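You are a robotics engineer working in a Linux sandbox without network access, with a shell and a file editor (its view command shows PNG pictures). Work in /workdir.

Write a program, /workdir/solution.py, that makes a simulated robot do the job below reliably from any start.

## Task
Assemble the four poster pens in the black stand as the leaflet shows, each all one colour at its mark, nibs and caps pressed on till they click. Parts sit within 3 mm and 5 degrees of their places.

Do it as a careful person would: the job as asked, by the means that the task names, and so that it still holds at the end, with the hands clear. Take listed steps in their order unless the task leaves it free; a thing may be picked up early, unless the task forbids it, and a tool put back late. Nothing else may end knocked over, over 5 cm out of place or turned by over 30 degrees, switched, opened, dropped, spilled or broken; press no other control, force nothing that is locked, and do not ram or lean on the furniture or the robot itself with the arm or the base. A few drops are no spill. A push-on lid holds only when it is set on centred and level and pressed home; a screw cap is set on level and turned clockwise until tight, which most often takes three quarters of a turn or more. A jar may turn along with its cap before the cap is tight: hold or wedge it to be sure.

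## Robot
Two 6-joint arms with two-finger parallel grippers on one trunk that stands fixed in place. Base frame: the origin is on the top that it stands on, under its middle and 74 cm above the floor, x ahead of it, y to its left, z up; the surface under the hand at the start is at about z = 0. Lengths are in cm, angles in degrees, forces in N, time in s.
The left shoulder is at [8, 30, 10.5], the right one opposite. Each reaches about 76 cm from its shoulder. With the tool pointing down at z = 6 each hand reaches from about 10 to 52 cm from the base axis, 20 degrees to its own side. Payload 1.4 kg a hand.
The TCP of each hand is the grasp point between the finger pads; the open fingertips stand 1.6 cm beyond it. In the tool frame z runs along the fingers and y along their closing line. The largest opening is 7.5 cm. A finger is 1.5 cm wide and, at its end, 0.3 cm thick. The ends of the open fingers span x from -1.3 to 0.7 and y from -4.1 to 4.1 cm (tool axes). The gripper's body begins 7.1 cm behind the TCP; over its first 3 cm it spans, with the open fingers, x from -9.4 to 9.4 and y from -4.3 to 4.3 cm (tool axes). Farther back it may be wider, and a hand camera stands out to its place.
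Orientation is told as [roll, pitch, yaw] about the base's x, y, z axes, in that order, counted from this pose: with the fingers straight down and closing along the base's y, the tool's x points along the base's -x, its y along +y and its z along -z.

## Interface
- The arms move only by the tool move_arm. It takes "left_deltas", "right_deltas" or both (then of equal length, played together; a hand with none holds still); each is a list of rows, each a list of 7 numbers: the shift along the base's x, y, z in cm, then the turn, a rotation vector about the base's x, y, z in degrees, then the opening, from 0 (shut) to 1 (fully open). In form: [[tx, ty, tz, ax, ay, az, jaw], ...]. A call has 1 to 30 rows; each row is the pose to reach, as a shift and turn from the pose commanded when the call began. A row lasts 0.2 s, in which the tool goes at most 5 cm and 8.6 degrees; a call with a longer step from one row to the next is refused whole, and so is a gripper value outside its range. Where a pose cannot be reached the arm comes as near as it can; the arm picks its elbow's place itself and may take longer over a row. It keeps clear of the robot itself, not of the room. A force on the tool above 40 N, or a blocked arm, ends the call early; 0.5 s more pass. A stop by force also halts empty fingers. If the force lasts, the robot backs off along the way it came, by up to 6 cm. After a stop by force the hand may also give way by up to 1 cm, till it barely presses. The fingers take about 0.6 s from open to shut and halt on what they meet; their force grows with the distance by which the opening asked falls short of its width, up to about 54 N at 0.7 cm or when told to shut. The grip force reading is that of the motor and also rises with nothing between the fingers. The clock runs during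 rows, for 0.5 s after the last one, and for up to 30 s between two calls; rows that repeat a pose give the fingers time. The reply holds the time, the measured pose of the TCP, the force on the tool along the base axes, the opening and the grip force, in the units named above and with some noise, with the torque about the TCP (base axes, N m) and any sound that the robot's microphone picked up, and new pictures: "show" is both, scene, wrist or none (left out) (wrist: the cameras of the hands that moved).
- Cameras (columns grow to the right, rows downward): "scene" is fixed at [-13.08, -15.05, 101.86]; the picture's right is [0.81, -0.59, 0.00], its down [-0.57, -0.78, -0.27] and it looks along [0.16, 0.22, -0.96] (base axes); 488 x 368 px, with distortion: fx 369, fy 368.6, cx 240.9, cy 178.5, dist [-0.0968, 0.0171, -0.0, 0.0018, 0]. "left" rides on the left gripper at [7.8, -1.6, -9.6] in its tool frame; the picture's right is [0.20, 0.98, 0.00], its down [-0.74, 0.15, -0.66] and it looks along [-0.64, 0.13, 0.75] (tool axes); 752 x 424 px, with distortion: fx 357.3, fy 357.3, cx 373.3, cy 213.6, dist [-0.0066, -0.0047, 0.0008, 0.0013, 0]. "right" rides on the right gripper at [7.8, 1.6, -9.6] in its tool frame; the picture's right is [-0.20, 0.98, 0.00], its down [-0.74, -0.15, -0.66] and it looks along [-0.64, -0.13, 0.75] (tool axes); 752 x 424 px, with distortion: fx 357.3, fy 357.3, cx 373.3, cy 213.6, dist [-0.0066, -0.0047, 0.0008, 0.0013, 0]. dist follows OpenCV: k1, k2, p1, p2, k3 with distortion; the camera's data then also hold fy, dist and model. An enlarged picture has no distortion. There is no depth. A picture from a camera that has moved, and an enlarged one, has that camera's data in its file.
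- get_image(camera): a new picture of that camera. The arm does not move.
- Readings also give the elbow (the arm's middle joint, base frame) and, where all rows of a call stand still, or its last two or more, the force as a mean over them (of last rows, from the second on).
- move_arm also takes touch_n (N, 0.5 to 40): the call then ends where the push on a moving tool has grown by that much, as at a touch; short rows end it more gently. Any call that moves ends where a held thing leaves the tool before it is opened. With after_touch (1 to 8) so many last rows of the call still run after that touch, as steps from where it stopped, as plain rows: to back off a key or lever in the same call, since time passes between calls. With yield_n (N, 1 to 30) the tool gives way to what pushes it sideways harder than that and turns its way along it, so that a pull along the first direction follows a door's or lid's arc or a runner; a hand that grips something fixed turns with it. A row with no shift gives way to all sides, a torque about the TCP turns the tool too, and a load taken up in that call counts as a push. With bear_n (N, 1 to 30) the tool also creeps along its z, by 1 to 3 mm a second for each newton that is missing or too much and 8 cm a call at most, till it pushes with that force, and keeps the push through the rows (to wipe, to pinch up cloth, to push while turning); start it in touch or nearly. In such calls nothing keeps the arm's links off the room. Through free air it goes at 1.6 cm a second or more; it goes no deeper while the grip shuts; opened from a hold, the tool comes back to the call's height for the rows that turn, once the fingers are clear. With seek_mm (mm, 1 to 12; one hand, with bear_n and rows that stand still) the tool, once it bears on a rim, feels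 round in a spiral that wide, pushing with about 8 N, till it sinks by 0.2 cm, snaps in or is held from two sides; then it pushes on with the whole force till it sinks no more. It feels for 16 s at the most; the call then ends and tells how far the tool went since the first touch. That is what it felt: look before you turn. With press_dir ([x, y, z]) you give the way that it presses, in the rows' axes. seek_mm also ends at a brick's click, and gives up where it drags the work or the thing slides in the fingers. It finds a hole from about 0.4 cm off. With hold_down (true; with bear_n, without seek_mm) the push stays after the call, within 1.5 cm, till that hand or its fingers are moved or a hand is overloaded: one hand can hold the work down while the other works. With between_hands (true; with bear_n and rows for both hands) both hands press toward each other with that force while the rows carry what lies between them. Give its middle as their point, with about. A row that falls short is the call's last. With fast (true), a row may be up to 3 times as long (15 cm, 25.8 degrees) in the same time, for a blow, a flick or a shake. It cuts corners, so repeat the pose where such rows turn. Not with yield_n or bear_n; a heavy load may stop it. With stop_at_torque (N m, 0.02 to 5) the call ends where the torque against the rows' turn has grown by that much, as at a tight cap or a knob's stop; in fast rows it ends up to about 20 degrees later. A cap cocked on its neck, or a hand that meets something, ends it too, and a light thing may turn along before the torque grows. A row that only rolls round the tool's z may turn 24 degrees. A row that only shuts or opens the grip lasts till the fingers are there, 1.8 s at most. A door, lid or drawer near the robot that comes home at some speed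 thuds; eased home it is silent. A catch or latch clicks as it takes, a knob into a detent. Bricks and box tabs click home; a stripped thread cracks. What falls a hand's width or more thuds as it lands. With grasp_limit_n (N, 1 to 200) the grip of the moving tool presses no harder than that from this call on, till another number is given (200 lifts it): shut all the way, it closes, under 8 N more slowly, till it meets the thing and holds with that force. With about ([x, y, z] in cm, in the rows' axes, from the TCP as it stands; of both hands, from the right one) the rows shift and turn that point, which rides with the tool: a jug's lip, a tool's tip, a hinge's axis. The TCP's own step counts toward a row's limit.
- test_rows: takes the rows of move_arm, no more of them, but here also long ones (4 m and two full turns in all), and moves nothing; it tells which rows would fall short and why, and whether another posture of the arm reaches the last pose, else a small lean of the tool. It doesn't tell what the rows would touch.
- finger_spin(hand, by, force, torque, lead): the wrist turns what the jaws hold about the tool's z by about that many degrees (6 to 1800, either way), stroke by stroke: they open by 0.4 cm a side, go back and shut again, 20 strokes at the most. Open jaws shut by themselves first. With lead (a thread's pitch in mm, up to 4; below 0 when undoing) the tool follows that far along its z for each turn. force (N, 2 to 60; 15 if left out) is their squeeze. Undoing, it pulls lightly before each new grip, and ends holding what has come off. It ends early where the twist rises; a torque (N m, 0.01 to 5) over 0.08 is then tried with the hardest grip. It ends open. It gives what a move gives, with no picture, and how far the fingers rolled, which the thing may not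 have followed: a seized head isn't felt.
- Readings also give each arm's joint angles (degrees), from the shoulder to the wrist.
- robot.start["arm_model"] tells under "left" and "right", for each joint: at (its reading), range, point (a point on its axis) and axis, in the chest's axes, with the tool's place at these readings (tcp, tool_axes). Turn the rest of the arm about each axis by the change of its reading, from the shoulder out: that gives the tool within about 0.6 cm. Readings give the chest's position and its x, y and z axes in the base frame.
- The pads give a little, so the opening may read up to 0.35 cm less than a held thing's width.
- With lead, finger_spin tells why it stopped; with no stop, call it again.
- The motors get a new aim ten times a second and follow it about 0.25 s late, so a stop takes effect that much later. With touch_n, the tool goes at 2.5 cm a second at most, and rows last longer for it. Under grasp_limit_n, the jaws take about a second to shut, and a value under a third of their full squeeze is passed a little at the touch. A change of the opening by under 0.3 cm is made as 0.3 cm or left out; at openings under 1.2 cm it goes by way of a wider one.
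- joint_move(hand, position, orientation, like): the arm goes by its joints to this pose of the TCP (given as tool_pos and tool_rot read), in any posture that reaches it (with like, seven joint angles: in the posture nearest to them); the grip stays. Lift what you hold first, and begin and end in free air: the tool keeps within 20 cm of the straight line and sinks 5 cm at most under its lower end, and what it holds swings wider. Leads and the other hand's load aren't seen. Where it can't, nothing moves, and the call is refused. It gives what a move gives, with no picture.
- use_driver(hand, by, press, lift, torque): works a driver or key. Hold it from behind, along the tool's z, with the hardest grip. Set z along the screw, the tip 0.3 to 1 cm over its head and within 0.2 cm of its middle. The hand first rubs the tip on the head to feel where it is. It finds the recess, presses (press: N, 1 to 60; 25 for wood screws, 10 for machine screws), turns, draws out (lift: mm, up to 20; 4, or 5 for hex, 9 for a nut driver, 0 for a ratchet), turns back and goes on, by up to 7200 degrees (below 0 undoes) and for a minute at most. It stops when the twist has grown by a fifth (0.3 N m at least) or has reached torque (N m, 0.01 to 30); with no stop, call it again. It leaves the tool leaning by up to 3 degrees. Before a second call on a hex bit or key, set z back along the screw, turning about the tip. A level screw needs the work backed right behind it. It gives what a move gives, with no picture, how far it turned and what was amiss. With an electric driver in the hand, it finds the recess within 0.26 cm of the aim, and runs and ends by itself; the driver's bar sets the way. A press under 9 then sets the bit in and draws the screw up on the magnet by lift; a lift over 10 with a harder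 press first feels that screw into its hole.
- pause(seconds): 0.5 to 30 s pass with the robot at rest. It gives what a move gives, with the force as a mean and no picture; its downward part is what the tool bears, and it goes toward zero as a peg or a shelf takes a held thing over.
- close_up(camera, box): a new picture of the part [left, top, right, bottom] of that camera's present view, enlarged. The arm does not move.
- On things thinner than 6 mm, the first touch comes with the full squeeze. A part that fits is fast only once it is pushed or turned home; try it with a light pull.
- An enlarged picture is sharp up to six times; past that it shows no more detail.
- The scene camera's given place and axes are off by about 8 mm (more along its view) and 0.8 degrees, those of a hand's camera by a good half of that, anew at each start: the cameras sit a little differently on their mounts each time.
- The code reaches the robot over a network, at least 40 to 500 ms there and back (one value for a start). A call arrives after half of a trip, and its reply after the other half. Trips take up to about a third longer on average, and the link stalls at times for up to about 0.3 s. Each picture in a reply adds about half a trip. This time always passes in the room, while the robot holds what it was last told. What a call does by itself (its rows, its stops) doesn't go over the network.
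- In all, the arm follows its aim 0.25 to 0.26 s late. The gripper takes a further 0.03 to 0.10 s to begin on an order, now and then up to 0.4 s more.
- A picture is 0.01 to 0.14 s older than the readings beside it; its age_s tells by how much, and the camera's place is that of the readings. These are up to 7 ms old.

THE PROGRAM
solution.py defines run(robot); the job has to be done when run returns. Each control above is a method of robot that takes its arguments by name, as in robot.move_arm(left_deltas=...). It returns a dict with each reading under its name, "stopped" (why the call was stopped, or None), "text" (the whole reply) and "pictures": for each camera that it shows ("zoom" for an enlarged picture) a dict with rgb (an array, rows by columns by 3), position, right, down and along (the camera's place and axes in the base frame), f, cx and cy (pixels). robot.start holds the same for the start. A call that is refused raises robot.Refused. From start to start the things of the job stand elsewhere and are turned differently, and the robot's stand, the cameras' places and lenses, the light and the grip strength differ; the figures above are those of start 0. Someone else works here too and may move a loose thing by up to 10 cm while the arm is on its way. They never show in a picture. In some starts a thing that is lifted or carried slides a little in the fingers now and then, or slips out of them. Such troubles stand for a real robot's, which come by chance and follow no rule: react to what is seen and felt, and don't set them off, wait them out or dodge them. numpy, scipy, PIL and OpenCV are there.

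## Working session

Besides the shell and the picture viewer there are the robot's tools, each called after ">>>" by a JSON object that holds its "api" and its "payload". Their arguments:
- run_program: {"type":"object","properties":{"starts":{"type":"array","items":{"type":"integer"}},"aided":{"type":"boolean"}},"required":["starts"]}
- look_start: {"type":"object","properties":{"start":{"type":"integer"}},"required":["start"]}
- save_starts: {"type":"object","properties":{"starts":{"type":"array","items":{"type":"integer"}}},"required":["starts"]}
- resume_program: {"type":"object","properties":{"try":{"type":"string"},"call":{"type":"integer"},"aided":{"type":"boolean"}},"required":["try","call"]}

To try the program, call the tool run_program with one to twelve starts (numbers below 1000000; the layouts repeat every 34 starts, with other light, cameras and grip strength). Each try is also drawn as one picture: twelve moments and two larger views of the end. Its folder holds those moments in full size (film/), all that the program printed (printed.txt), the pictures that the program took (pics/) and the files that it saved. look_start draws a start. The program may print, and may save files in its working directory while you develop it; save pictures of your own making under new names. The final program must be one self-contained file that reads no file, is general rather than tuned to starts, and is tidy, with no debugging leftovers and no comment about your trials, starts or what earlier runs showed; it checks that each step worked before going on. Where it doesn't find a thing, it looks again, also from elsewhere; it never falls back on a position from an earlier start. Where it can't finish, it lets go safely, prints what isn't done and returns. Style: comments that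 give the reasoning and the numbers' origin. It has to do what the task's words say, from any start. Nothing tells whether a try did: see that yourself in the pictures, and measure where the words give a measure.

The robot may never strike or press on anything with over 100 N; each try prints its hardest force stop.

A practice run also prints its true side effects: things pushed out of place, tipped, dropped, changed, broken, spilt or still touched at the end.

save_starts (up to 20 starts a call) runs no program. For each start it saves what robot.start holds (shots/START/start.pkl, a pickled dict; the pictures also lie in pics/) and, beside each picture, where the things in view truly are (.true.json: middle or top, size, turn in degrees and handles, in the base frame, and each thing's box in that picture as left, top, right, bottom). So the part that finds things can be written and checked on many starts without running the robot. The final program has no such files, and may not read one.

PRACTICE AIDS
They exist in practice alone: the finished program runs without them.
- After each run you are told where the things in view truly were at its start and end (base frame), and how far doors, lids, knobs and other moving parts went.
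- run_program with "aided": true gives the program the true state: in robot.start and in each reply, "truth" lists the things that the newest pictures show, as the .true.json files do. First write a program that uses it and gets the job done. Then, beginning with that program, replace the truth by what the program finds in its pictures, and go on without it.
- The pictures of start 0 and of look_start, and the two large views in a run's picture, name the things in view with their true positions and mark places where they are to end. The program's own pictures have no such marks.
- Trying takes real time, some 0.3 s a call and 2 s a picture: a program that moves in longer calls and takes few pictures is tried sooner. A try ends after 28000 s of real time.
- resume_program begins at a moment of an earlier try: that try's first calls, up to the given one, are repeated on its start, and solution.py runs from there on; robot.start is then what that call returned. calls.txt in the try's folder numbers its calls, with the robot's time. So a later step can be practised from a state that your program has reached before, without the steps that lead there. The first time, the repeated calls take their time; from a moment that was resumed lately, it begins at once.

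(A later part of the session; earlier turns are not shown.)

```bash
cd /workdir && cat dev/tr.sh && dev/tr.sh runs/032_start108 runs/032_start129 2>&1 | cut -c1-220 | head -90
```

```text
#!/bin/bash
# troubles with the plan before them
for d in "$@"; do echo "== $d"; grep -n "^plan\|TROUBLE\|STOP\|^put down\|^lost\|moved \[\|NO WAY\|^blocked" $d/log.txt | grep -v ":   moved" | cut -c1-130 | awk '{ n=$0; sub(/^[0-9]+:/,"",n); if (n ~ /^plan/) {p=$0; b=0} else if (n ~ /^blocked/) {b++; if (b==3) {print p " BLOCKED3"; }} else { if (p!="") print p; p=""; print $0 } }' | sed 's/ *\[[^]]*\]$//'; done
== runs/032_start108
2:STOP ['right hand out of reach, approached as far as the arm can: row 8 (row 8: the arm would meet the other arm; short by 2.0 c
4:STOP ['right hand out of reach, approached as far as the arm can: row 1 (row 1: the arm would meet the other arm; short by 1.9 c
6:STOP ['right hand out of reach, approached as far as the arm can: row 1 (row 1: the arm would meet the other arm; short by 2.0 c
7:TROUBLE the right arm found no free way 
447:plan green nib  right lean 85 open 1.76 cost 10.31 11.80
452:NO WAY right [86.79 31.23 82.71 71.49 -7.73 -6.63] [ 91.65  -3.12 141.91 -51.57 -55.26  -7.7 ]
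456:TROUBLE the right arm found no free way 
541:plan red cap  None None
542:put down red cap [ 19.5  -30.45   0.98] [1. 0. 0.] 6.98 0.6
615:plan yellow cap  left lean 19 open 3.25 cost 0.35 0.65
616:STOP [] stopped in row 30 (right hand): the arm was blocked; the commanded pose is now the measured one [ 12.14 -42.81  80.34 
617:NO WAY right [-160.02  -28.36   82.57  264.37   -7.    175.71] [-92. -22.  85.  72.   0.   0.]
621:TROUBLE the right arm found no free way 
622:plan green cap  right lean -65 open 3.25 cost 3.15 7.12
623:NO WAY right [-160.02  -28.36   82.57  264.37   -7.    175.71] [ 32.38 -35.74 144.12  39.9  -14.03 -27.28] [[-0.24  0.01 -0.97
627:TROUBLE the right arm found no free way 
628:plan yellow cap  left lean 25 open 3.25 cost 0.63 0.93
629:NO WAY right [-160.02  -28.36   82.57  264.37   -7.    175.71] [-92. -22.  85.  72.   0.   0.]
633:TROUBLE the right arm found no free way 
636:plan green cap  None None
637:NO WAY right [-160.02  -28.36   82.57  264.37   -7.    175.71] [ 37.63 -13.62 131.34  52.93  -2.37  55.62] [[-0.24  0.01 -0.97
641:TROUBLE the right arm found no free way 
642:plan yellow cap  left lean 13 open 3.25 cost 0.95 1.25
643:NO WAY right [-160.02  -28.36   82.57  264.37   -7.    175.71] [-92. -22.  85.  72.   0.   0.]
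647:TROUBLE the right arm found no free way 
650:plan green cap  None None
651:NO WAY right [-160.02  -28.36   82.57  264.37   -7.    175.71] [ 12.9  -21.13 136.77  55.48  -2.62 -99.66] [[-0.24  0.01 -0.97
655:TROUBLE the right arm found no free way 
656:plan yellow cap  right lean 37 open 3.25 cost 1.70 1.70
657:NO WAY right [-160.02  -28.36   82.57  264.37   -7.    175.71] [70.74 22.47 64.78 56.29 24.08 42.3 ] [[-0.24  0.01 -0.97  2.07
661:TROUBLE the right arm found no free way 
664:plan green cap  None None
665:NO WAY right [-160.02  -28.36   82.57  264.37   -7.    175.71] [ -0.28 -19.22 138.88  55.8   39.21  95.15] [[-0.24  0.01 -0.97
669:TROUBLE the right arm found no free way 
670:plan yellow cap  right lean 43 open 3.25 cost 1.92 1.92
671:NO WAY right [-160.02  -28.36   82.57  264.37   -7.    175.71] [78.16  7.81 88.52 30.06 -5.25 -2.98] [[-0.24  0.01 -0.97  2.07
675:TROUBLE the right arm found no free way 
678:plan green cap  None None
679:NO WAY right [-160.02  -28.36   82.57  264.37   -7.    175.71] [ 32.38 -35.74 144.12  39.9  -14.03 -27.28] [[-0.24  0.01 -0.97
683:TROUBLE the right arm found no free way 
684:plan yellow cap  left lean 19 open 3.25 cost 1.85 2.15
685:NO WAY right [-160.02  -28.36   82.57  264.37   -7.    175.71] [-92. -22.  85.  72.   0.   0.]
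689:TROUBLE the right arm found no free way 
692:plan green cap  None None
693:NO WAY right [-160.02  -28.36   82.57  264.37   -7.    175.71] [-12.83 -12.59 141.9   51.89  25.63 -71.39] [[-0.24  0.01 -0.97
697:TROUBLE the right arm found no free way 
698:plan yellow cap  left lean 19 open 3.25 cost 1.90 2.20
699:NO WAY right [-160.02  -28.36   82.57  264.37   -7.    175.71] [-92. -22.  85.  72.   0.   0.]
703:TROUBLE the right arm found no free way 
706:plan green cap  None None
707:NO WAY right [-160.02  -28.36   82.57  264.37   -7.    175.71] [ 37.63 -13.62 131.34  52.93  -2.37  55.62] [[-0.24  0.01 -0.97
711:TROUBLE the right arm found no free way 
712:plan yellow cap  right lean 43 open 3.25 cost 3.11 3.11
713:NO WAY right [-160.02  -28.36   82.57  264.37   -7.    175.71] [67.11 26.87 59.47 64.29 36.17 60.53] [[-0.24  0.01 -0.97  2.07
717:TROUBLE the right arm found no free way 
720:plan green cap  None None
721:NO WAY right [-160.02  -28.36   82.57  264.37   -7.    175.71] [ 22.01  -8.24 127.31  51.87  -2.51 -18.76] [[-0.24  0.01 -0.97
725:TROUBLE the right arm found no free way 
727:plan yellow cap  right lean 43 open 3.25 cost 3.17 3.17
728:NO WAY right [-160.02  -28.36   82.57  264.37   -7.    175.71] [ 81.73   9.34  86.33  32.7  -17.79 -16.86] [[-0.24  0.01 -0.97
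732:TROUBLE the right arm found no free way 
735:plan green cap  None None
736:NO WAY right [-160.02  -28.36   82.57  264.37   -7.    175.71] [ -0.28 -19.22 138.88  55.8   39.21  95.15] [[-0.24  0.01 -0.97
740:TROUBLE the right arm found no free way 
741:plan yellow cap  left lean 37 open 3.25 cost 3.16 3.46
742:NO WAY right [-160.02  -28.36   82.57  264.37   -7.    175.71] [-92. -22.  85.  72.   0.   0.]
746:TROUBLE the right arm found no free way 
749:plan green cap  None None
750:NO WAY right [-160.02  -28.36   82.57  264.37   -7.    175.71] [  17.9   -20.17  135.14   57.49   -8.42 -104.71] [[-0.24  0.01
754:TROUBLE the right arm found no free way 
755:plan yellow cap  left lean -17 open 3.25 cost 3.47 3.77
756:NO WAY right [-160.02  -28.36   82.57  264.37   -7.    175.71] [-92. -22.  85.  72.   0.   0.]
760:TROUBLE the right arm found no free way 
763:plan green cap  None None
764:NO WAY right [-160.02  -28.36   82.57  264.37   -7.    175.71] [-12.83 -12.59 141.9   51.89  25.63 -71.39] [[-0.24  0.01 -0.97
768:TROUBLE the right arm found no free way 
769:NO WAY right [-160.02  -28.36   82.57  264.37   -7.    175.71] [-92. -22.  85.  72.   0.   0.]
773:TROUBLE the right arm found no free way 
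774:NO WAY right [-160.02  -28.36   82.57  264.37   -7.    175.71] [-92. -22.  85.  72.   0.   0.]
778:TROUBLE the right arm found no free way 
779:NO WAY right [-160.02  -28.36   82.57  264.37   -7.    175.71] [-92. -22.  85.  72.   0.   0.]
783:TROUBLE the right arm found no free way 
== runs/032_start129
381:plan yellow nib rough None None
382:TROUBLE the yellow nib needs another grip 
398:plan green nib  None None
399:put down green nib [20.9  55.39  3.46] [-0.86  0.49 -0.16] 7.38 0.6
464:plan blue nib  left lean -59 open 2.66 cost 5.98 6.82
465:put down blue nib [21.17 56.41  3.46] [-0.99  0.   -0.16] 8.51 0.6
```

```bash
cd /workdir && cat src/70_grips.py src/80_job.py | head -420
```

```text
# ------------------------------------------------------------------------------------------------
# Grips. The part's axis lies between the pads; the fingers may lean from along it (0) to across it.
# ------------------------------------------------------------------------------------------------

# For each shape: its radius where it is held, that stretch of its length, and the heights down to
# which the fingers may come, the best first. They leave free what goes into a hole, and keep off the nib's flange.
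HOLDS = {BARREL: (0.9, 3.2, 9.2, [6.8, 5.2, 3.6]), CORE: (0.58, 2.8, 7.8, [5.6, 4.2, 2.8]),
         NIB: (0.68, 1.1, 2.4, [1.4, 1.24]), CAP: (0.975, 0.2, 3.75, [1.5, 0.7, 2.3])}
# At this lean the wrist is right above the part, so that pressing does not bend it.
BEST_LEAN = 13
TIP_CORNERS = [[FINGER_BACK[0], 0, FINGER_Z[0]], [FINGER_FRONT, 0, FINGER_Z[0]]]
PAD_RIM = np.array([[x, 0, z] for z in np.linspace(1.6, -1.6, 33) for x in np.linspace(finger_at(z)[0], FINGER_FRONT, 12)])


def fitting_grips(shape):
    """Grips with which a part can be put in: the tool's poses in its frame, leans, widths and costs."""
    waist, low, high, feet = HOLDS[shape]
    lean, reach, rank = grid(np.arange(BEST_LEAN - 102, 92, 6), np.arange(-1.5, 1.6, 0.12), range(len(feet))).T
    tools = shift(reach[:, None] * X) @ turn(1, -lean) @ FINGERS_DOWN @ shift(-FINGERTIP)
    pad = carry(tools, PAD_RIM)
    tools[:, 2, 3] += np.take(feet, rank.astype(int)) - np.where(abs(pad[..., 0]) < 0.8, pad[..., 2], 9).min(1)
    # The line of contact should be long, and well inside the pad.
    x, _, z = np.moveaxis(carry(inverse(tools), np.linspace(low, high, 60)[:, None] * Z), -1, 0)
    inside = np.min([1.6 - z, z + 2, FINGER_FRONT - x, 0.75 * (x - finger_at(z)[0])], 0)
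    contact = ramp(inside, 0, 0.45).mean(1) * (high - low)
    cost = 2 * ramp(contact, 1.1, 0.3) + ramp(contact, 2.2, 0) + abs(lean - BEST_LEAN) / 30
    # The camera has to see the part's foot and what is below it: its picture ends 10 degrees off the
    # tool's z. The top of a long part must stay out of the gripper's body.
    x, _, z = np.moveaxis(carry(inverse(tools), [-1.5 * Z, shape.length * Z]), -1, 0)
    sight = np.degrees(np.arctan2(7.8 - x[:, 0], 9.6 + z[:, 0]))
    cost += ramp(sight, 19, 13) + 0.6 * rank
    good = (contact > 0.35) & (sight > 13) & (z[:, 1] > -4.5)
    return tools[good], lean[good], np.full(good.sum(), 2 * waist), cost[good]


def rough_grips(shape):
    """Grips that only have to lay a part down elsewhere: across it, aslant, or end to end."""
    top = HOLDS[shape][2]
    leans, heights, depths = np.r_[-120:-30:10, 50:140:10], np.linspace(0.4, top - 0.4, 5), [1.25, 1.0, 0.7, 0.4]
    slants = [-55, -35, 35, 55] + [-75, 75] * (shape in (NIB, CAP))
    rows = [grid([0], leans, heights, depths, [0]), grid(slants, leans[leans % 20 == 10], heights[1:-1], depths[:3], [0])]
    if shape in (NIB, CAP):
        rows.append(grid([-90, 90], [90], [top / 2], [1.35, 1.1, 0.8, 0.5], [0.45, 0.2, -0.1, -0.45]))
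    if shape is NIB:  # when its flange lies against something, there is still room beside its plug
        rows.append(grid([0], leans, [-0.3, -0.1, 0.1], depths, [0]))
    slant, lean, height, depth, aside = np.vstack(rows).T
    tools = shift(height[:, None] * Z) @ turn(0, slant) @ turn(1, -lean) @ FINGERS_DOWN @ shift(-np.c_[aside, 0 * aside, depth])
    # The fingers have to span all of the part that is between them, or within 2 mm of that.
    skin = np.linspace(shape.rings[:-1], shape.rings[1:], 12).reshape(-1, 3)
    x, y, z = np.moveaxis(carry(inverse(tools), skin), -1, 0)
    between = (x > finger_at(z)[0] - 0.2) & (x < FINGER_FRONT + 0.2) & (z < FINGERTIP[2] + 0.2)
    low, high = np.where(between, y, 9).min(1), np.where(between, y, -9).max(1)
    # Down at the table the hand can lean 33 degrees to the side of its rail, and 43 to that of its camera.
    rail = 90 - lean % 180
    cost = abs(rail) / 60 + 2 * ramp(abs(rail + 5), 30, 45) + ramp(depth, 0.9, 1.4) + abs(2 * height / top - 1) + abs(aside)
    # A part that is taken aslant swings round as the fingers shut, and may slip away.
    cost += np.where(abs(slant) < 90, abs(slant) / 16, 1.5 * (shape is NIB)) + ramp(height, 0.4, -0.3)
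    return tools @ shift((low + high)[:, None] / 2 * Y), lean, high - low, cost


GRIPS = {(shape, rough): (rough_grips if rough else fitting_grips)(shape) for shape in SHAPES for rough in (False, True)}


def raised(at, height):
    return shift(np.multiply.outer(height, Z)) @ at


def stretch(arm, at):
    """The cost of working far from the shoulder, where the joints' friction moves the hand most."""
    return 2 * ramp(length(at[:2, 3] - [6, 30 * SIDES[arm.side]]), 30, 70)


@dataclasses.dataclass
class Pick:
    """A way to take a part."""

    arm: Arm
    rough: bool
    lean: float
    tool: np.ndarray
    off: np.ndarray  # the shift from that pose to where the hand waits
    opening: float
    width: float  # the opening and the part's pose in the tool frame, once the fingers have shut
    held: np.ndarray
    cost: float
    onward: tuple = ()  # the goal for which it was planned, and from how far above it is reached
    interim: bool = False  # the part is only to be put down elsewhere


def pressing(arm, q, place, force):
    """The joints are springs: with this command they push straight down at place, and not to the side."""
    return q + torques(arm.true_links(q), place, -force * Z) / STIFFNESS


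def can_press(tool):
    """Fingers that lie across the pen cannot press: the wrist would give way."""
    return angle_between(tool[:3, 2], -Z) < 35


def cramped(space, q, place):
    """The cost of pressing from postures in which the robot would not take the command for a firm push."""
    command = pressing(space.arm, q, place, 30)
    return 5 * ramp(np.minimum(space.from_barred(command), joint_room(command) / 3 + 1), 0.8, -0.8)


def way_off(arm, part, tools):
    """The shifts that take open fingers clear of a part: up or, if a pen is too tall for that, sideways."""
    # The hand may sag by a centimetre on arrival; and a part that is lifted has to leave its hole.
    above = part.shape.hull(part.pose)[:, 2].max() - carry(tools, TIP_CORNERS)[..., 2].min(-1) + 1.5
    up, aside = np.maximum(above, part.shape.sunk + 1.3)[..., None] * Z, 0.2 * Z - 3 * unit(tools[..., :3, 0] * [1, 1, 0])
    return np.where(part.fitted & (arm.room(arm.joints_for(shift(up) @ tools))[..., None] < 3), aside, up)


def picks(cell, arm, part, rough, near=None):
    """Yields the best pick for each slope of the fingers, the likeliest first; near limits them to one hand pose."""
    grips, leans, widths, costs = GRIPS[part.shape, rough]
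    slopes = np.unique(grips[:, :3, :3].round(3), axis=0, return_inverse=True)[1].ravel()
    upright = abs(part.pose[2, 2]) > 0.9
    spin, number = grid(np.arange(0, 360, 15 if upright else 6), np.arange(len(grips))).astype(int).T
    tools = along(part.pose[:3, 2], part.pose[:3, 3]) @ turn(2, spin) @ grips[number]
    usable = (abs(tools[:, 2, 1]) < 0.23) & (tools[:, 2, 2] < -0.3) & (carry(tools, TIP_CORNERS)[..., 2].min(1) > 0.05)
    spin, number, tools = spin[usable], number[usable], tools[usable]
    off = way_off(arm, part, tools)
    room = np.minimum(arm.room(arm.joints_for(tools)), arm.room(arm.joints_for(shift(off) @ tools)))
    cost = costs[number] + ramp(room, 15, 3) + 5 * abs(tools[:, 2, 1]) + stretch(arm, part.pose) + length(off[:, :2])
    usable = room > 2
    if near is None:  # a grip that came to nothing is not the first choice again
        cost += sum(1.5 * ramp(length(step_between(old, tools)[:, 3:]), 40, 10) for old in part.tried)
    else:
        apart = length(step_between(near.tool, tools)[:, 3:])
        usable &= (apart < 25) & (rough | (abs(leans[number] - near.lean) < 13)) & (angle_between(off, near.off) < 30)
        cost += apart / 8
    # The gaps between the part and the two fingers; in a tight spot one or both have to be small.
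    gaps = [(0.65, 0.65), (0.35, 0.35)] if upright else list(itertools.product((0.65, 0.35, 0.2, 0.05), repeat=2))
    local = [solid for solid in cell.solids([part]) if solid.distance(part.pose[None, :3, 3])[0] < part.shape.length + 4]
    ends = np.array([ball[:3] for ball in hand_balls(arm.side, 0.001) if ball[2] > -1.5])
    for slope in sorted(set(slopes[number[usable]]), key=lambda slope: cost[usable & (slopes[number] == slope)].min()):
        rows, options = np.flatnonzero(usable & (slopes[number] == slope)), []
        if upright:  # nothing limits the depth of the grip, so the best few will do
            rows = rows[costs[number[rows]] <= np.sort(np.unique(costs[number[rows]]))[:3][-1]]
        for a, b in gaps:
            beside, openings = tools[rows] @ shift(Y * (a - b) / 2), widths[number[rows]] + a + b
            points = carry(beside, ends + np.sign(ends) * Y * openings[:, None, None] / 2)
            # Raised a little, the fingers' clearance is that to the sides and not that to what is below.
            touch, side = (np.min([solid.distance(points + height * Z).min(1) for solid in local]
                                  + [points[..., 2].min(1) + height], 0) for height in (0, 0.35))
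            play = np.minimum(side, min(a, b))
            total = cost[rows] + 4 * ramp(play, 0.35, 0) + 0.5 * ramp(min(a, b), 0.65, 0.05) + 0.3 * ramp(touch, 0.15, 0)
            options += [(total[k], rows[k], openings[k], beside[k]) for k in np.flatnonzero((touch > 0.02) & (side > 0.04))]
        # The hand's body fares much the same in all options with one spin.
        options = list({spin[option[1]]: option for option in sorted(options, key=lambda option: -option[0])}.values())
        if not options:
            continue
        total, row, opening, tool = map(np.array, zip(*options))
        q, waiting = arm.joints_for(tool), arm.joints_for(shift(off[row]) @ tool)
        space = cell.space(arm, opening.max(), [part], other_at=parked(cell.other(arm).side))
        body = np.minimum(space.clearance(q, fingertips=False), space.clearance(waiting, fingertips=part.fitted))
        total += 2 * ramp(body, 1.5, 0.4) + (cramped(space, q, part.pose[:3, 3]) if part.fitted else 0)
        k = np.where(body > 0.4, total, np.inf).argmin()
        row, grip = row[k], number[row[k]]
        if body[k] > 0.4:
            yield Pick(arm, rough, leans[grip], tool[k], off[row], opening[k], widths[grip],
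                       inverse(turn(2, spin[row]) @ grips[grip]), total[k])


def placings(cell, arm, part, held, width, goal, rise):
    """The best tool pose that puts the held part at goal, coming from rise cm above; and its cost."""
    tools = goal @ turn(2, np.arange(0, 360, 10)) @ inverse(held)
    q = arm.joints_for(raised(tools[:, None], np.array([0, rise / 2, rise])))
    room = arm.room(q).min(1)
    tools, q, room = tools[room > 1], q[room > 1], room[room > 1]
    if not len(tools):
        return None, np.inf
    pen = [other for other in cell.parts.values() if other.colour == part.colour and other.fitted]
    space = cell.space(arm, width + 1, [part] + pen, other_at=parked(cell.other(arm).side))
    clear = space.clearance(q.reshape(-1, 6)).reshape(-1, 3).min(1)
    # The camera should see the place past the other pens.
    eyes = (raised(tools, rise) @ arm.mount)[:, :3, 3]
    mouth, others = carry(goal, circle(Z * (rise - 1.5), 1.0, 8)[0]), cell.solids([part] + pen)
    hidden = np.array([free > 0.2 and in_shadow(mouth, eye, others, 0.1).mean() for eye, free in zip(eyes, clear)])
    cost = 2 * ramp(clear, 1.8, 0.4) + 1.5 * ramp(room, 20, 4) + 3 * hidden + 1.5 * stretch(arm, goal) + abs(q[:, 0, 4]) / 90
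    # The grip that comes about differs a little from the planned one, so plans should not go to the limits.
    cost += 4 * ramp(clear, 0.7, 0.2) + 4 * ramp(room, 6, 1)
    cost[clear <= 0.2] = np.inf
    if part.shape in (NIB, CAP) and goal[2, 3] > STAND_SIZE[2] and can_press(tools[0]):
        cost += cramped(space, q[:, 0], goal[:3, 3])
    return tools[cost.argmin()], cost.min()


def plan(cell, part, onward=(), rough=False, near=None):
    """The cheapest pick (from which the part can go onward) or None; and the cost of it all."""
    best, best_cost = None, np.inf
    for arm in [near.arm] if near else cell.arms:
        for pick in picks(cell, arm, part, rough, near):
            if pick.cost > best_cost + 1.5:
                break
            # If one arm's move of the part was not enough, the other arm may reach a better spot.
            cost = pick.cost + 0.3 * (abs(arm.q - parked(arm.side)).max() < 8) + 2 * (rough and arm is part.mover)
            if cost < best_cost and onward:
                cost += placings(cell, arm, part, pick.held, pick.width, *onward)[1]
            if cost < best_cost:
                best, best_cost = dataclasses.replace(pick, onward=onward), cost
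    note("plan", part.name, "rough" * rough, best and '%s lean %d open %.2f cost %.2f %.2f' % (best.arm.side, best.lean, best.opening, best.cost, best_cost), best and best.held[:3, 3])
    return best, best_cost

# ------------------------------------------------------------------------------------------------
# The assembly
# ------------------------------------------------------------------------------------------------

# For each shape: what it goes into or onto, the height of its foot over that one's foot when it is
# home, and how far above that the two first meet. The barrel's height counts from the table.
SEATS = {BARREL: (None, HOLE_FLOOR, STAND_SIZE[2] - HOLE_FLOOR), CORE: (BARREL, 0.35, 8.85),
         NIB: (BARREL, 8.4, 0.8), CAP: (NIB, 1.08, 3.0)}
HOVER = 1.8  # above the meeting place: more than the arm sags, plus the calibration's error
CORE_DEPTH = 5.0  # the fingers cannot follow the core into the barrel; from there it slides home
CARRY_FORCE, ROUGH_FORCE = 30, 12
AWKWARD = 8  # the cost of a plan for a nib that lies in the open is about 7
PATIENCE = 8  # tries for each part


def between_pads(held):
    """The nearest pose (tool frame) that flat pads allow: the axis in their middle plane."""
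    return shift(held[:3, 3] * [1, 0, 1]) @ turn(1, np.degrees(np.arctan2(held[0, 2], held[2, 2])))


def upright_at(tool, held, place):
    """The tool pose nearest to this one in which the held part stands upright at place."""
    now = tool @ held
    axis = np.cross(now[:3, 2], Z)
    straight = twist(np.r_[0, 0, 0, unit(axis) * angle_between(now[:3, 2], Z)]) @ now
    return pose(straight[:3, :3], place) @ inverse(held)


def correct(views, move):
    """Moves the arm of these pictures within the model of the room."""
    views[0].arm.local = move @ views[0].arm.local
    for view in views:
        view.place()


def steady_fit(views, part, start, prior, solids, spread, others):
    """The part's fit; if much of its outline is missing there, the best one from the other starts."""
    fit = fit_part(views, part, start, solids, spread, 0.5, prior)
    if fit.found < 0.8:
        note_fit("doubt", views[-1], part, fit)
        fits = [fit_part(views, part, other, solids, spread, 0.4) for other in others]
        better = [new for new in fits if new.found > fit.found + 0.1 and new.found * new.count > fit.found * fit.count]
        fit = max(better, key=lambda new: new.found**2 * new.count, default=fit)
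    return fit


class Insertion:
    """Puts the held part into or onto its place, guided by the hand's camera."""

    def __init__(self, job, arm):
        self.job, self.arm, self.part, self.base = job, arm, arm.part, job.base_of(arm.part)
        self.entry, self.gripped = SEATS[self.part.shape][2], arm.held
        self.planned = self.sighted = None  # the tool's pose with the part at its goal; the base as first seen

    def over_seat(self, height):
        """The tool's pose in which the held part is this high above where it first meets its place."""
        return upright_at(self.planned, self.arm.held, self.job.seat(self.part) + (self.entry + height) * Z)

    def aim(self, first):
        """Measures the held part and its place in one picture, so that the arm's errors cancel."""
        job, arm, part = self.job, self.arm, self.part
        mouth, hiding = job.seat(part) + self.entry * Z, part.solids(arm.tool @ arm.held)
        views = [arm.look()] if first else []
        anchored = first and job.anchor(views, STAND, hiding)
        shown = [part.shape.hull(arm.tool @ arm.held), circle(mouth, 1, 8)[0]] + [mouth - 3.5 * Z] * bool(self.base)
        views.append(arm.frame(np.vstack(shown), 0.9))
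        seen = self.sight_base(views, hiding, anchored) if self.base else job.anchor(views, STAND, hiding, 0.3)
        if first and not seen:
            job.stand_in_doubt = True
            raise Trouble("the place for the %s is not where it was" % part.name)
        # The part may have slid or swung between the pads.
        view, grip = views[-1], shift(carry(inverse(arm.held), [FINGERTIP / 2])[0] * Z)
        last = view.tool @ arm.held
        others = [last @ grip @ shift(slid * Z) @ turn(1, swing) @ inverse(grip)
                  for slid, swing in grid([-1.4, -0.7, 0, 0.7], [-20, -12, -5, 0, 5, 12, 20])]
        fit = steady_fit([view], part, last, view.tool @ self.gripped, job.solids(), [0.3, 0.2, 0.3, 2, 3], others)
        note_fit("held", view, part, fit)
        note("   moved in hand", untwist(inverse(last) @ fit.pose), "off", fit.pose[:3, 3] - job.seat(part))
        if fit.found > 0.5:
            arm.held = inverse(view.tool) @ fit.pose
            if first or length(fit.pose[:3, 3] - last[:3, 3]) > 0.25:
                self.gripped = arm.held

    def sight_base(self, views, hiding, anchored):
        """Measures the part that is to take the held one. Against the leaflet's pens a fit may go astray."""
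        base, first = self.base, self.sighted is None
        spread = [0.1, 0.1, 0.03, 0.3, 0.3] if not first else [0.15, 0.15, 0.05, 1, 1] if anchored else [0.4, 0.4, 0.15, 1, 1]
        across = unit(np.cross(base.pose[:3, 3] - views[-1].camera[:3, 3], Z))
        others = [shift(aside * across + up * Z) @ base.pose for aside, up in grid([-0.9, -0.45, 0, 0.45, 0.9], [-0.4, 0, 0.4])]
        fit = steady_fit(views, base, base.pose, self.sighted, self.job.solids([base]) + hiding, spread, others)
        note_fit("target", views[-1], base, fit)
        note("   moved", untwist(inverse(base.pose) @ fit.pose))
        seen = fit.found > 0.55 and fit.count > 20
        base.pose = fit.pose if seen else base.pose
        if first or length(base.pose[:3, 3] - self.sighted[:3, 3]) > 0.25:
            self.sighted = base.pose
        return seen or anchored and fit.count <= 20  # if it is hidden, the stand tells where it is

    def enter(self, depth, aside):
        """Lowers the held part by up to 0.8 cm past the rim of its place; False if that is in its way."""
        return all(self.arm.settle(shift(aside) @ self.over_seat(height), (np.inf, 0.24), 2)
                   for height in np.linspace(0.1, -min(depth, 0.8), 4))

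    def sink(self, depth):
        """Lowers the held part on to this depth, and lets its place guide it; False if it sticks."""
        arm = self.arm
        for _ in range(12):
            left = -arm.miss(self.over_seat(-depth))[2]
            if left < 0.24 or arm.bearing:
                break
            arm.slide(upright_at(arm.tool, arm.held, (arm.tool @ arm.held)[:3, 3] - min(left, 0.7) * Z))
        return left < 0.7

    def search_pattern(self):
        """Offsets to try in turn, in a widening spiral.

        Seen from the side, a part's distance is known from its size alone: that scatters by 0.2 cm, and
        makes the part go too far by as much. So then the spiral is drawn out along the line of sight."""
        sight = (self.arm.tool @ self.arm.held)[:3, 3] - (self.arm.tool @ self.arm.mount)[:3, 3]
        side_on, ahead = ramp(angle_between(sight, -Z), 50, 70), unit(sight * [1, 1, 0])
        for attempt, further in enumerate([-0.2, -0.45, 0.05, -0.7, 0.3, -0.3, -0.05, -0.55, 0.2, -0.2, -0.8, 0.45]):
            a, b, _ = carry(turn(2, 137 * attempt), [0.07 * np.sqrt(max(attempt - 1, 0)) * X])[0]
            yield (a + side_on * (further - a)) * ahead + b * (1 - 0.6 * side_on) * np.cross(Z, ahead)

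    def make(self):
        job, arm, part = self.job, self.arm, self.part
        goal, rise = job.way_in(part)
        self.planned, cost = placings(job, arm, part, arm.held, arm.opening, goal, rise)
        if cost == np.inf:
            raise Trouble("the hand has no room to put the %s in" % part.name)
        job.go(arm, arm.joints_for(raised(self.planned, rise)))
        self.aim(True)
        arm.snapped = False
        arm.settle(self.over_seat(0.9), (0.3, 0.3), 3)
        # The wrist is too soft to slide a part that has caught on the rim, so it lifts off and tries anew.
        # Going steadily down keeps the joints' friction on one side, and the errors small.
        for aside in self.search_pattern():
            above = arm.command
            for height in (0.6, 0.35):
                arm.slide(shift(aside) @ self.over_seat(height))
            self.aim(False)
            depth = self.entry - (0.1 if part.shape is BARREL else 0.25)
            if part.shape is CORE:
                depth = min(CORE_DEPTH, carry(inverse(arm.held), PAD_RIM)[:, 2].min() - 0.4)
            if self.enter(depth, aside) and self.sink(depth):
                part.fitted = True
                note("in", aside, (arm.tool @ arm.held)[:3, 3] - job.seat(part), arm.force, "ahead", ((arm.tool @ arm.held)[:3, 3] - job.seat(part)) @ unit(((arm.tool @ arm.held)[:3, 3] - (arm.tool @ arm.mount)[:3, 3]) * [1, 1, 0]))
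                return
            note("blocked")
            arm.play(np.linspace(arm.command, above, 4)[1:])
            arm.slide(self.over_seat(1.0))
        part.certainty = 0
        raise Trouble("the %s does not go in" % part.name)


class Job(Cell):
    stand_in_doubt, last_trouble = False, None

    def base_of(self, part):
        return self.parts.get((SEATS[part.shape][0], part.colour))

    def seat(self, part):
        """Where the part's foot is to end. A pen may lean a little, so its top is what counts."""
        _, height, entry = SEATS[part.shape]
        if part.shape is BARREL:
            return carry(self.stand, [[SLOT_X[part.colour], HOLE_Y, height]])[0]
        return carry(self.base_of(part).pose, [(height + entry) * Z])[0] - entry * Z

    def way_in(self, part):
        """The part's pose where the fingers let go, and how far above that it hovers."""
        entry = SEATS[part.shape][2]
        depth = 2.5 if part.shape is CORE else entry
        return shift(self.seat(part) + (entry - depth) * Z), depth + HOVER

    def seats(self, part):
        """A part that got lost may have come to rest in its own place."""
        base = self.base_of(part)
        return super().seats(part) + ([shift(self.seat(part))] if base and base.fitted and part.shape is not CORE else [])

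    def anchor(self, views, mark, hiding=(), spread=1.0):
        """Corrects the arm's calibration where it is now, by the stand or a rack in its pictures."""
        solids = self.solids([mark]) + list(hiding)
        known, outline = (self.stand, stand_outline(solids)) if mark is STAND else (mark.top, mark.outline(solids))
        fit = fit_outline(views, outline, known, spread * np.array([0.5, 0.5, 0.4, 0.8, 0.8, 1]), 0.7 * spread)
        note("anchor", "stand" if mark is STAND else "rack", "f%.2f n%d" % (fit.found, fit.count), untwist(inverse(known) @ fit.pose))
        if fit.found < 0.6 or fit.count < 15:
            return False
        correct(views, known @ inverse(fit.pose))
        return True

    def inspect(self, arm, part):
        """Measures a resting part, and its near neighbours, from the waiting hand."""
        marks = sorted([STAND] + self.racks,
                       key=lambda mark: length((self.stand if mark is STAND else mark.top)[:2, 3] - part.pose[:2, 3]))
        wide = arm.look()
        anchored = any(self.anchor([wide], mark) for mark in marks[:2])
        hull = part.shape.hull(part.pose)
        near = [other for other in self.parts.values() if other is not part and not other.fitted
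                and any(solid.distance(hull).min() < 2 for solid in other.solids())]
        view = arm.frame(np.vstack([other.shape.hull(other.pose) for other in [part] + near]), 1.0)
        solids = self.solids([part])
        fit = fit_part([view], part, part.pose, solids, reach=0.6)
        if fit.merit < SURE[part.shape] and not part.fitted:
            note_fit("doubt", view, part, fit)
            unknown = unexplained(view, self.screens(), [other for other in self.parts.values() if other is not part])
            fit = max([fit] + [found for found, _ in self.finds(view, part, unknown, solids)], key=lambda fit: fit.merit)
        note_fit("inspect", view, part, fit)
        at = fit.pose if part.fitted else self.rested(view, part, fit.pose)
        if fit.merit < SURE[part.shape] - 0.15 or at is None:
            if part.fitted:  # the stand tells where it should be, and the fingers will tell if it is
                return
            part.lose(part.pose)
            raise Trouble("the %s is not where it was" % part.name)
        # So near, the part's size tells its distance as well as an anchor does, and better than the calibration.
```

```bash
cd /workdir && sed -n 1,12p runs/032_start108/log.txt | cut -c1-330; echo ...; sed -n 440,460p runs/032_start108/log.txt | cut -c1-250; echo ...; sed -n 606,622p runs/032_start108/log.txt | cut -c1-250; echo; sed -n 372,400p runs/032_start129/log.txt | cut -c1-250; tail -30 runs/032_start129/log.txt | cut -c1-200
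```

```text
  TEXT right hand out of reach, approached as far as the arm can: row 8 (row 8: the arm would meet the other arm; short by 2.0 cm and 4.0 degrees)
STOP ['right hand out of reach, approached as far as the arm can: row 8 (row 8: the arm would meet the other arm; short by 2.0 cm and 4.0 degrees)'] None [ 94.45 -26.25 113.09  58.55 -38.22 -22.83]
  TEXT right hand out of reach, approached as far as the arm can: row 1 (row 1: the arm would meet the other arm; short by 1.9 cm and 5.0 degrees)
STOP ['right hand out of reach, approached as far as the arm can: row 1 (row 1: the arm would meet the other arm; short by 1.9 cm and 5.0 degrees)'] None [ 94.45 -26.25 113.09  58.55 -38.22 -22.83]
  TEXT right hand out of reach, approached as far as the arm can: row 1 (row 1: the arm would meet the other arm; short by 2.0 cm and 5.0 degrees)
STOP ['right hand out of reach, approached as far as the arm can: row 1 (row 1: the arm would meet the other arm; short by 2.0 cm and 5.0 degrees)'] None [ 94.45 -26.25 113.09  58.55 -38.22 -22.83]
TROUBLE the right arm found no free way 
   miss (-4 0 11) (4 -4 0) (1 13 -1) (2 4 -1) (7 23 -44)
resync [-0.36 -0.12 -0.55  0.59  0.59 -0.07]
rack? [ 18.82 -11.61   1.4 ] 0.66 10
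rack? [19.7  35.74  2.4 ] 0.51 30
seen #0 red barrel m0.96 f0.97 n194 [22.42 33.87  0.47] tilt 0.6
...
check #53 blue nib m0.63 f0.88 n264 [26.21  5.07  9.5 ] tilt 0.6
   off [0.06 0.18 0.03]
plan green nib  right lean 85 open 2.06 cost 6.85 8.77 [1.87 0.   1.34]
plan green nib rough left lean -90 open 1.96 cost 2.39 2.39 [0.1 0.  0.7]
anchor rack f1.00 n49 [-0.03 -0.65  0.18  0.02  0.18 -0.62]
inspect #54 green nib m0.82 f0.93 n167 [12.8  -3.38  0.79] tilt 100.4
   rested [-0.04 -0.1   0.32]
plan green nib  right lean 85 open 1.76 cost 10.31 11.80 [ 2.03 -0.    1.36]
pick lean 85 open 1.76 cost 10.31
   miss (-16 -5 -8) (6 -10 -10) (2 13 3) (-4 -12 -7)
grip 1.22 27.5 [-0.11 -0.11 -0.07]
   miss (4 2 35) (4 10 -2) (-1 -4 4)
NO WAY right [86.79 31.23 82.71 71.49 -7.73 -6.63] [ 91.65  -3.12 141.91 -51.57 -55.26  -7.7 ] [[-0.08  0.   -1.    2.12]
 [ 0.    1.    0.    0.  ]
 [ 1.    0.   -0.08  1.43]
 [ 0.    0.    0.    1.  ]]
TROUBLE the right arm found no free way 
   miss (-7 2 13)
anchor stand f0.00 n0 [0. 0. 0. 0. 0. 0.]
target #55 green barrel m0.00 f0.96 n69 [22.78  9.08  1.3 ] tilt 0.9
   moved [-0.29  0.29  0.21 -0.21 -0.12 -0.  ]
...
   moved [-0.01 -0.03  0.01 -0.02 -0.11  0.  ]
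held #73 yellow cap m0.76 f0.80 n96 [19.56 12.62 14.06] tilt 0.2
   moved in hand [-0.01 -0.01 -0.   -0.19 -0.1  -0.  ] off [-0.1  -0.23  3.41]
   miss (6 0 -28) (4 1 7) (-9 8 -1) (7 -1 -3) (-2 -7 -24) (7 10 25) (-3 -2 -12) (-3 -14 2)
in [-0.12 -0.16  0.  ] [-0.11 -0.02  0.23] 0.7 ahead -0.09
   miss (3 11 49) (2 -3 -7)
anchor stand f0.00 n0 [0. 0. 0. 0. 0. 0.]
check #74 yellow cap m0.89 f0.91 n169 [19.63 12.94 10.86] tilt 0.5
   off [-0.02  0.09  0.21]
plan yellow cap  left lean 19 open 3.25 cost 0.35 0.65 [0.84 0.   3.11]
STOP [] stopped in row 30 (right hand): the arm was blocked; the commanded pose is now the measured one [ 12.14 -42.81  80.34   5.4   10.82  -8.6 ]
NO WAY right [-160.02  -28.36   82.57  264.37   -7.    175.71] [-92. -22.  85.  72.   0.   0.] [[-0.24  0.01 -0.97  2.07]
 [ 0.    1.    0.01 -0.07]
 [ 0.97  0.   -0.24  1.59]
 [ 0.    0.    0.    1.  ]]
TROUBLE the right arm found no free way 
plan green cap  right lean -65 open 3.25 cost 3.15 7.12 [-2.41 -0.    2.13]

   miss (-7 1 10) (1 5 17)
anchor stand f0.97 n29 [-0.08  0.1   0.02 -0.04  0.02  0.07]
check #48 red nib m0.87 f0.91 n268 [19.1  39.95  9.47] tilt 0.1
   off [-0.1  -0.06 -0.26]
plan yellow nib  None None
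plan yellow nib rough left lean 110 open 1.67 cost 6.36 6.36 [-0.28 -0.    1.35]
anchor rack f0.76 n75 [-0.32 -0.37  0.39  0.56  0.33  0.49]
inspect #49 yellow nib m0.79 f0.90 n125 [12.88 11.34  0.95] tilt 99.9
   rested [-0.03  0.12  0.13]
plan yellow nib rough None None
TROUBLE the yellow nib needs another grip 
plan green nib  None None
plan green nib rough left lean 90 open 2.50 cost 1.63 1.63 [0.4 0.  1. ]
anchor rack f0.67 n51 [-0.39  0.03  0.08  0.05  0.03  0.55]
inspect #50 green nib m0.83 f0.91 n163 [11.09 17.44  1.24] tilt 100.4
   rested [ 0.06 -0.05 -0.14]
plan green nib rough left lean 90 open 2.50 cost 3.04 3.04 [0.1 0.  1. ]
pick lean 90 open 2.50 cost 3.04
   miss (-7 -5 -1) (-11 6 -15) (-6 -2 -5)
grip 1.7 11.7 [ 0.02 -0.03  0.08]
   miss (-2 -11 25) (-8 11 0) (0 -12 7)
plan green nib  left lean 67 open 2.66 cost 3.99 5.64 [1.91 0.   2.09]
plan green nib  None None
plan green nib  None None
plan green nib  None None
plan green nib  left lean 73 open 2.66 cost 5.01 9.46 [ 1.82 -0.    1.84]
plan green nib  None None
put down green nib [20.9  55.39  3.46] [-0.86  0.49 -0.16] 7.38 0.6
   miss (25 3 -4) (0 -16 1) (-17 5 6) (-4 6 -8) (3 -4 -17) (-4 0 -34) (3 14 51) (-8 -5 -1)
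STAGE DONE cap (592, 1304.2)
seen #88 yellow nib m0.83 f0.91 n159 [31.15 34.74  1.14] tilt 101.0
   score 1.18
seen #88 yellow nib m0.81 f0.90 n159 [31.15 34.74  1.14] tilt 101.0
   score 1.16
seen #88 yellow nib m0.81 f0.90 n164 [31.15 34.74  1.2 ] tilt 101.2
   score 1.16
seen #89 yellow nib m0.83 f0.95 n165 [31.36 34.63  1.06] tilt 99.4
   score 1.62
seen #89 yellow nib m0.83 f0.95 n165 [31.36 34.63  1.06] tilt 99.4
   score 1.62
plan yellow nib  None None
plan yellow nib rough None None
TROUBLE there is no grip for the yellow nib 
seen #90 yellow nib m0.84 f0.93 n157 [31.22 34.84  1.07] tilt 97.6
   score 1.19
seen #90 yellow nib m0.84 f0.93 n157 [31.22 34.84  1.07] tilt 97.6
   score 1.19
seen #90 yellow nib m0.84 f0.94 n162 [31.21 34.85  1.16] tilt 98.2
   score 1.19
seen #91 yellow nib m0.79 f0.95 n142 [31.17 34.64  1.06] tilt 99.4
   score 1.6
seen #91 yellow nib m0.79 f0.95 n142 [31.17 34.64  1.06] tilt 99.4
   score 1.6
plan yellow nib  None None
plan yellow nib rough None None
TROUBLE there is no grip for the yellow nib 
plan yellow nib  None None
plan yellow nib rough None None
TROUBLE there is no grip for the yellow nib 
```

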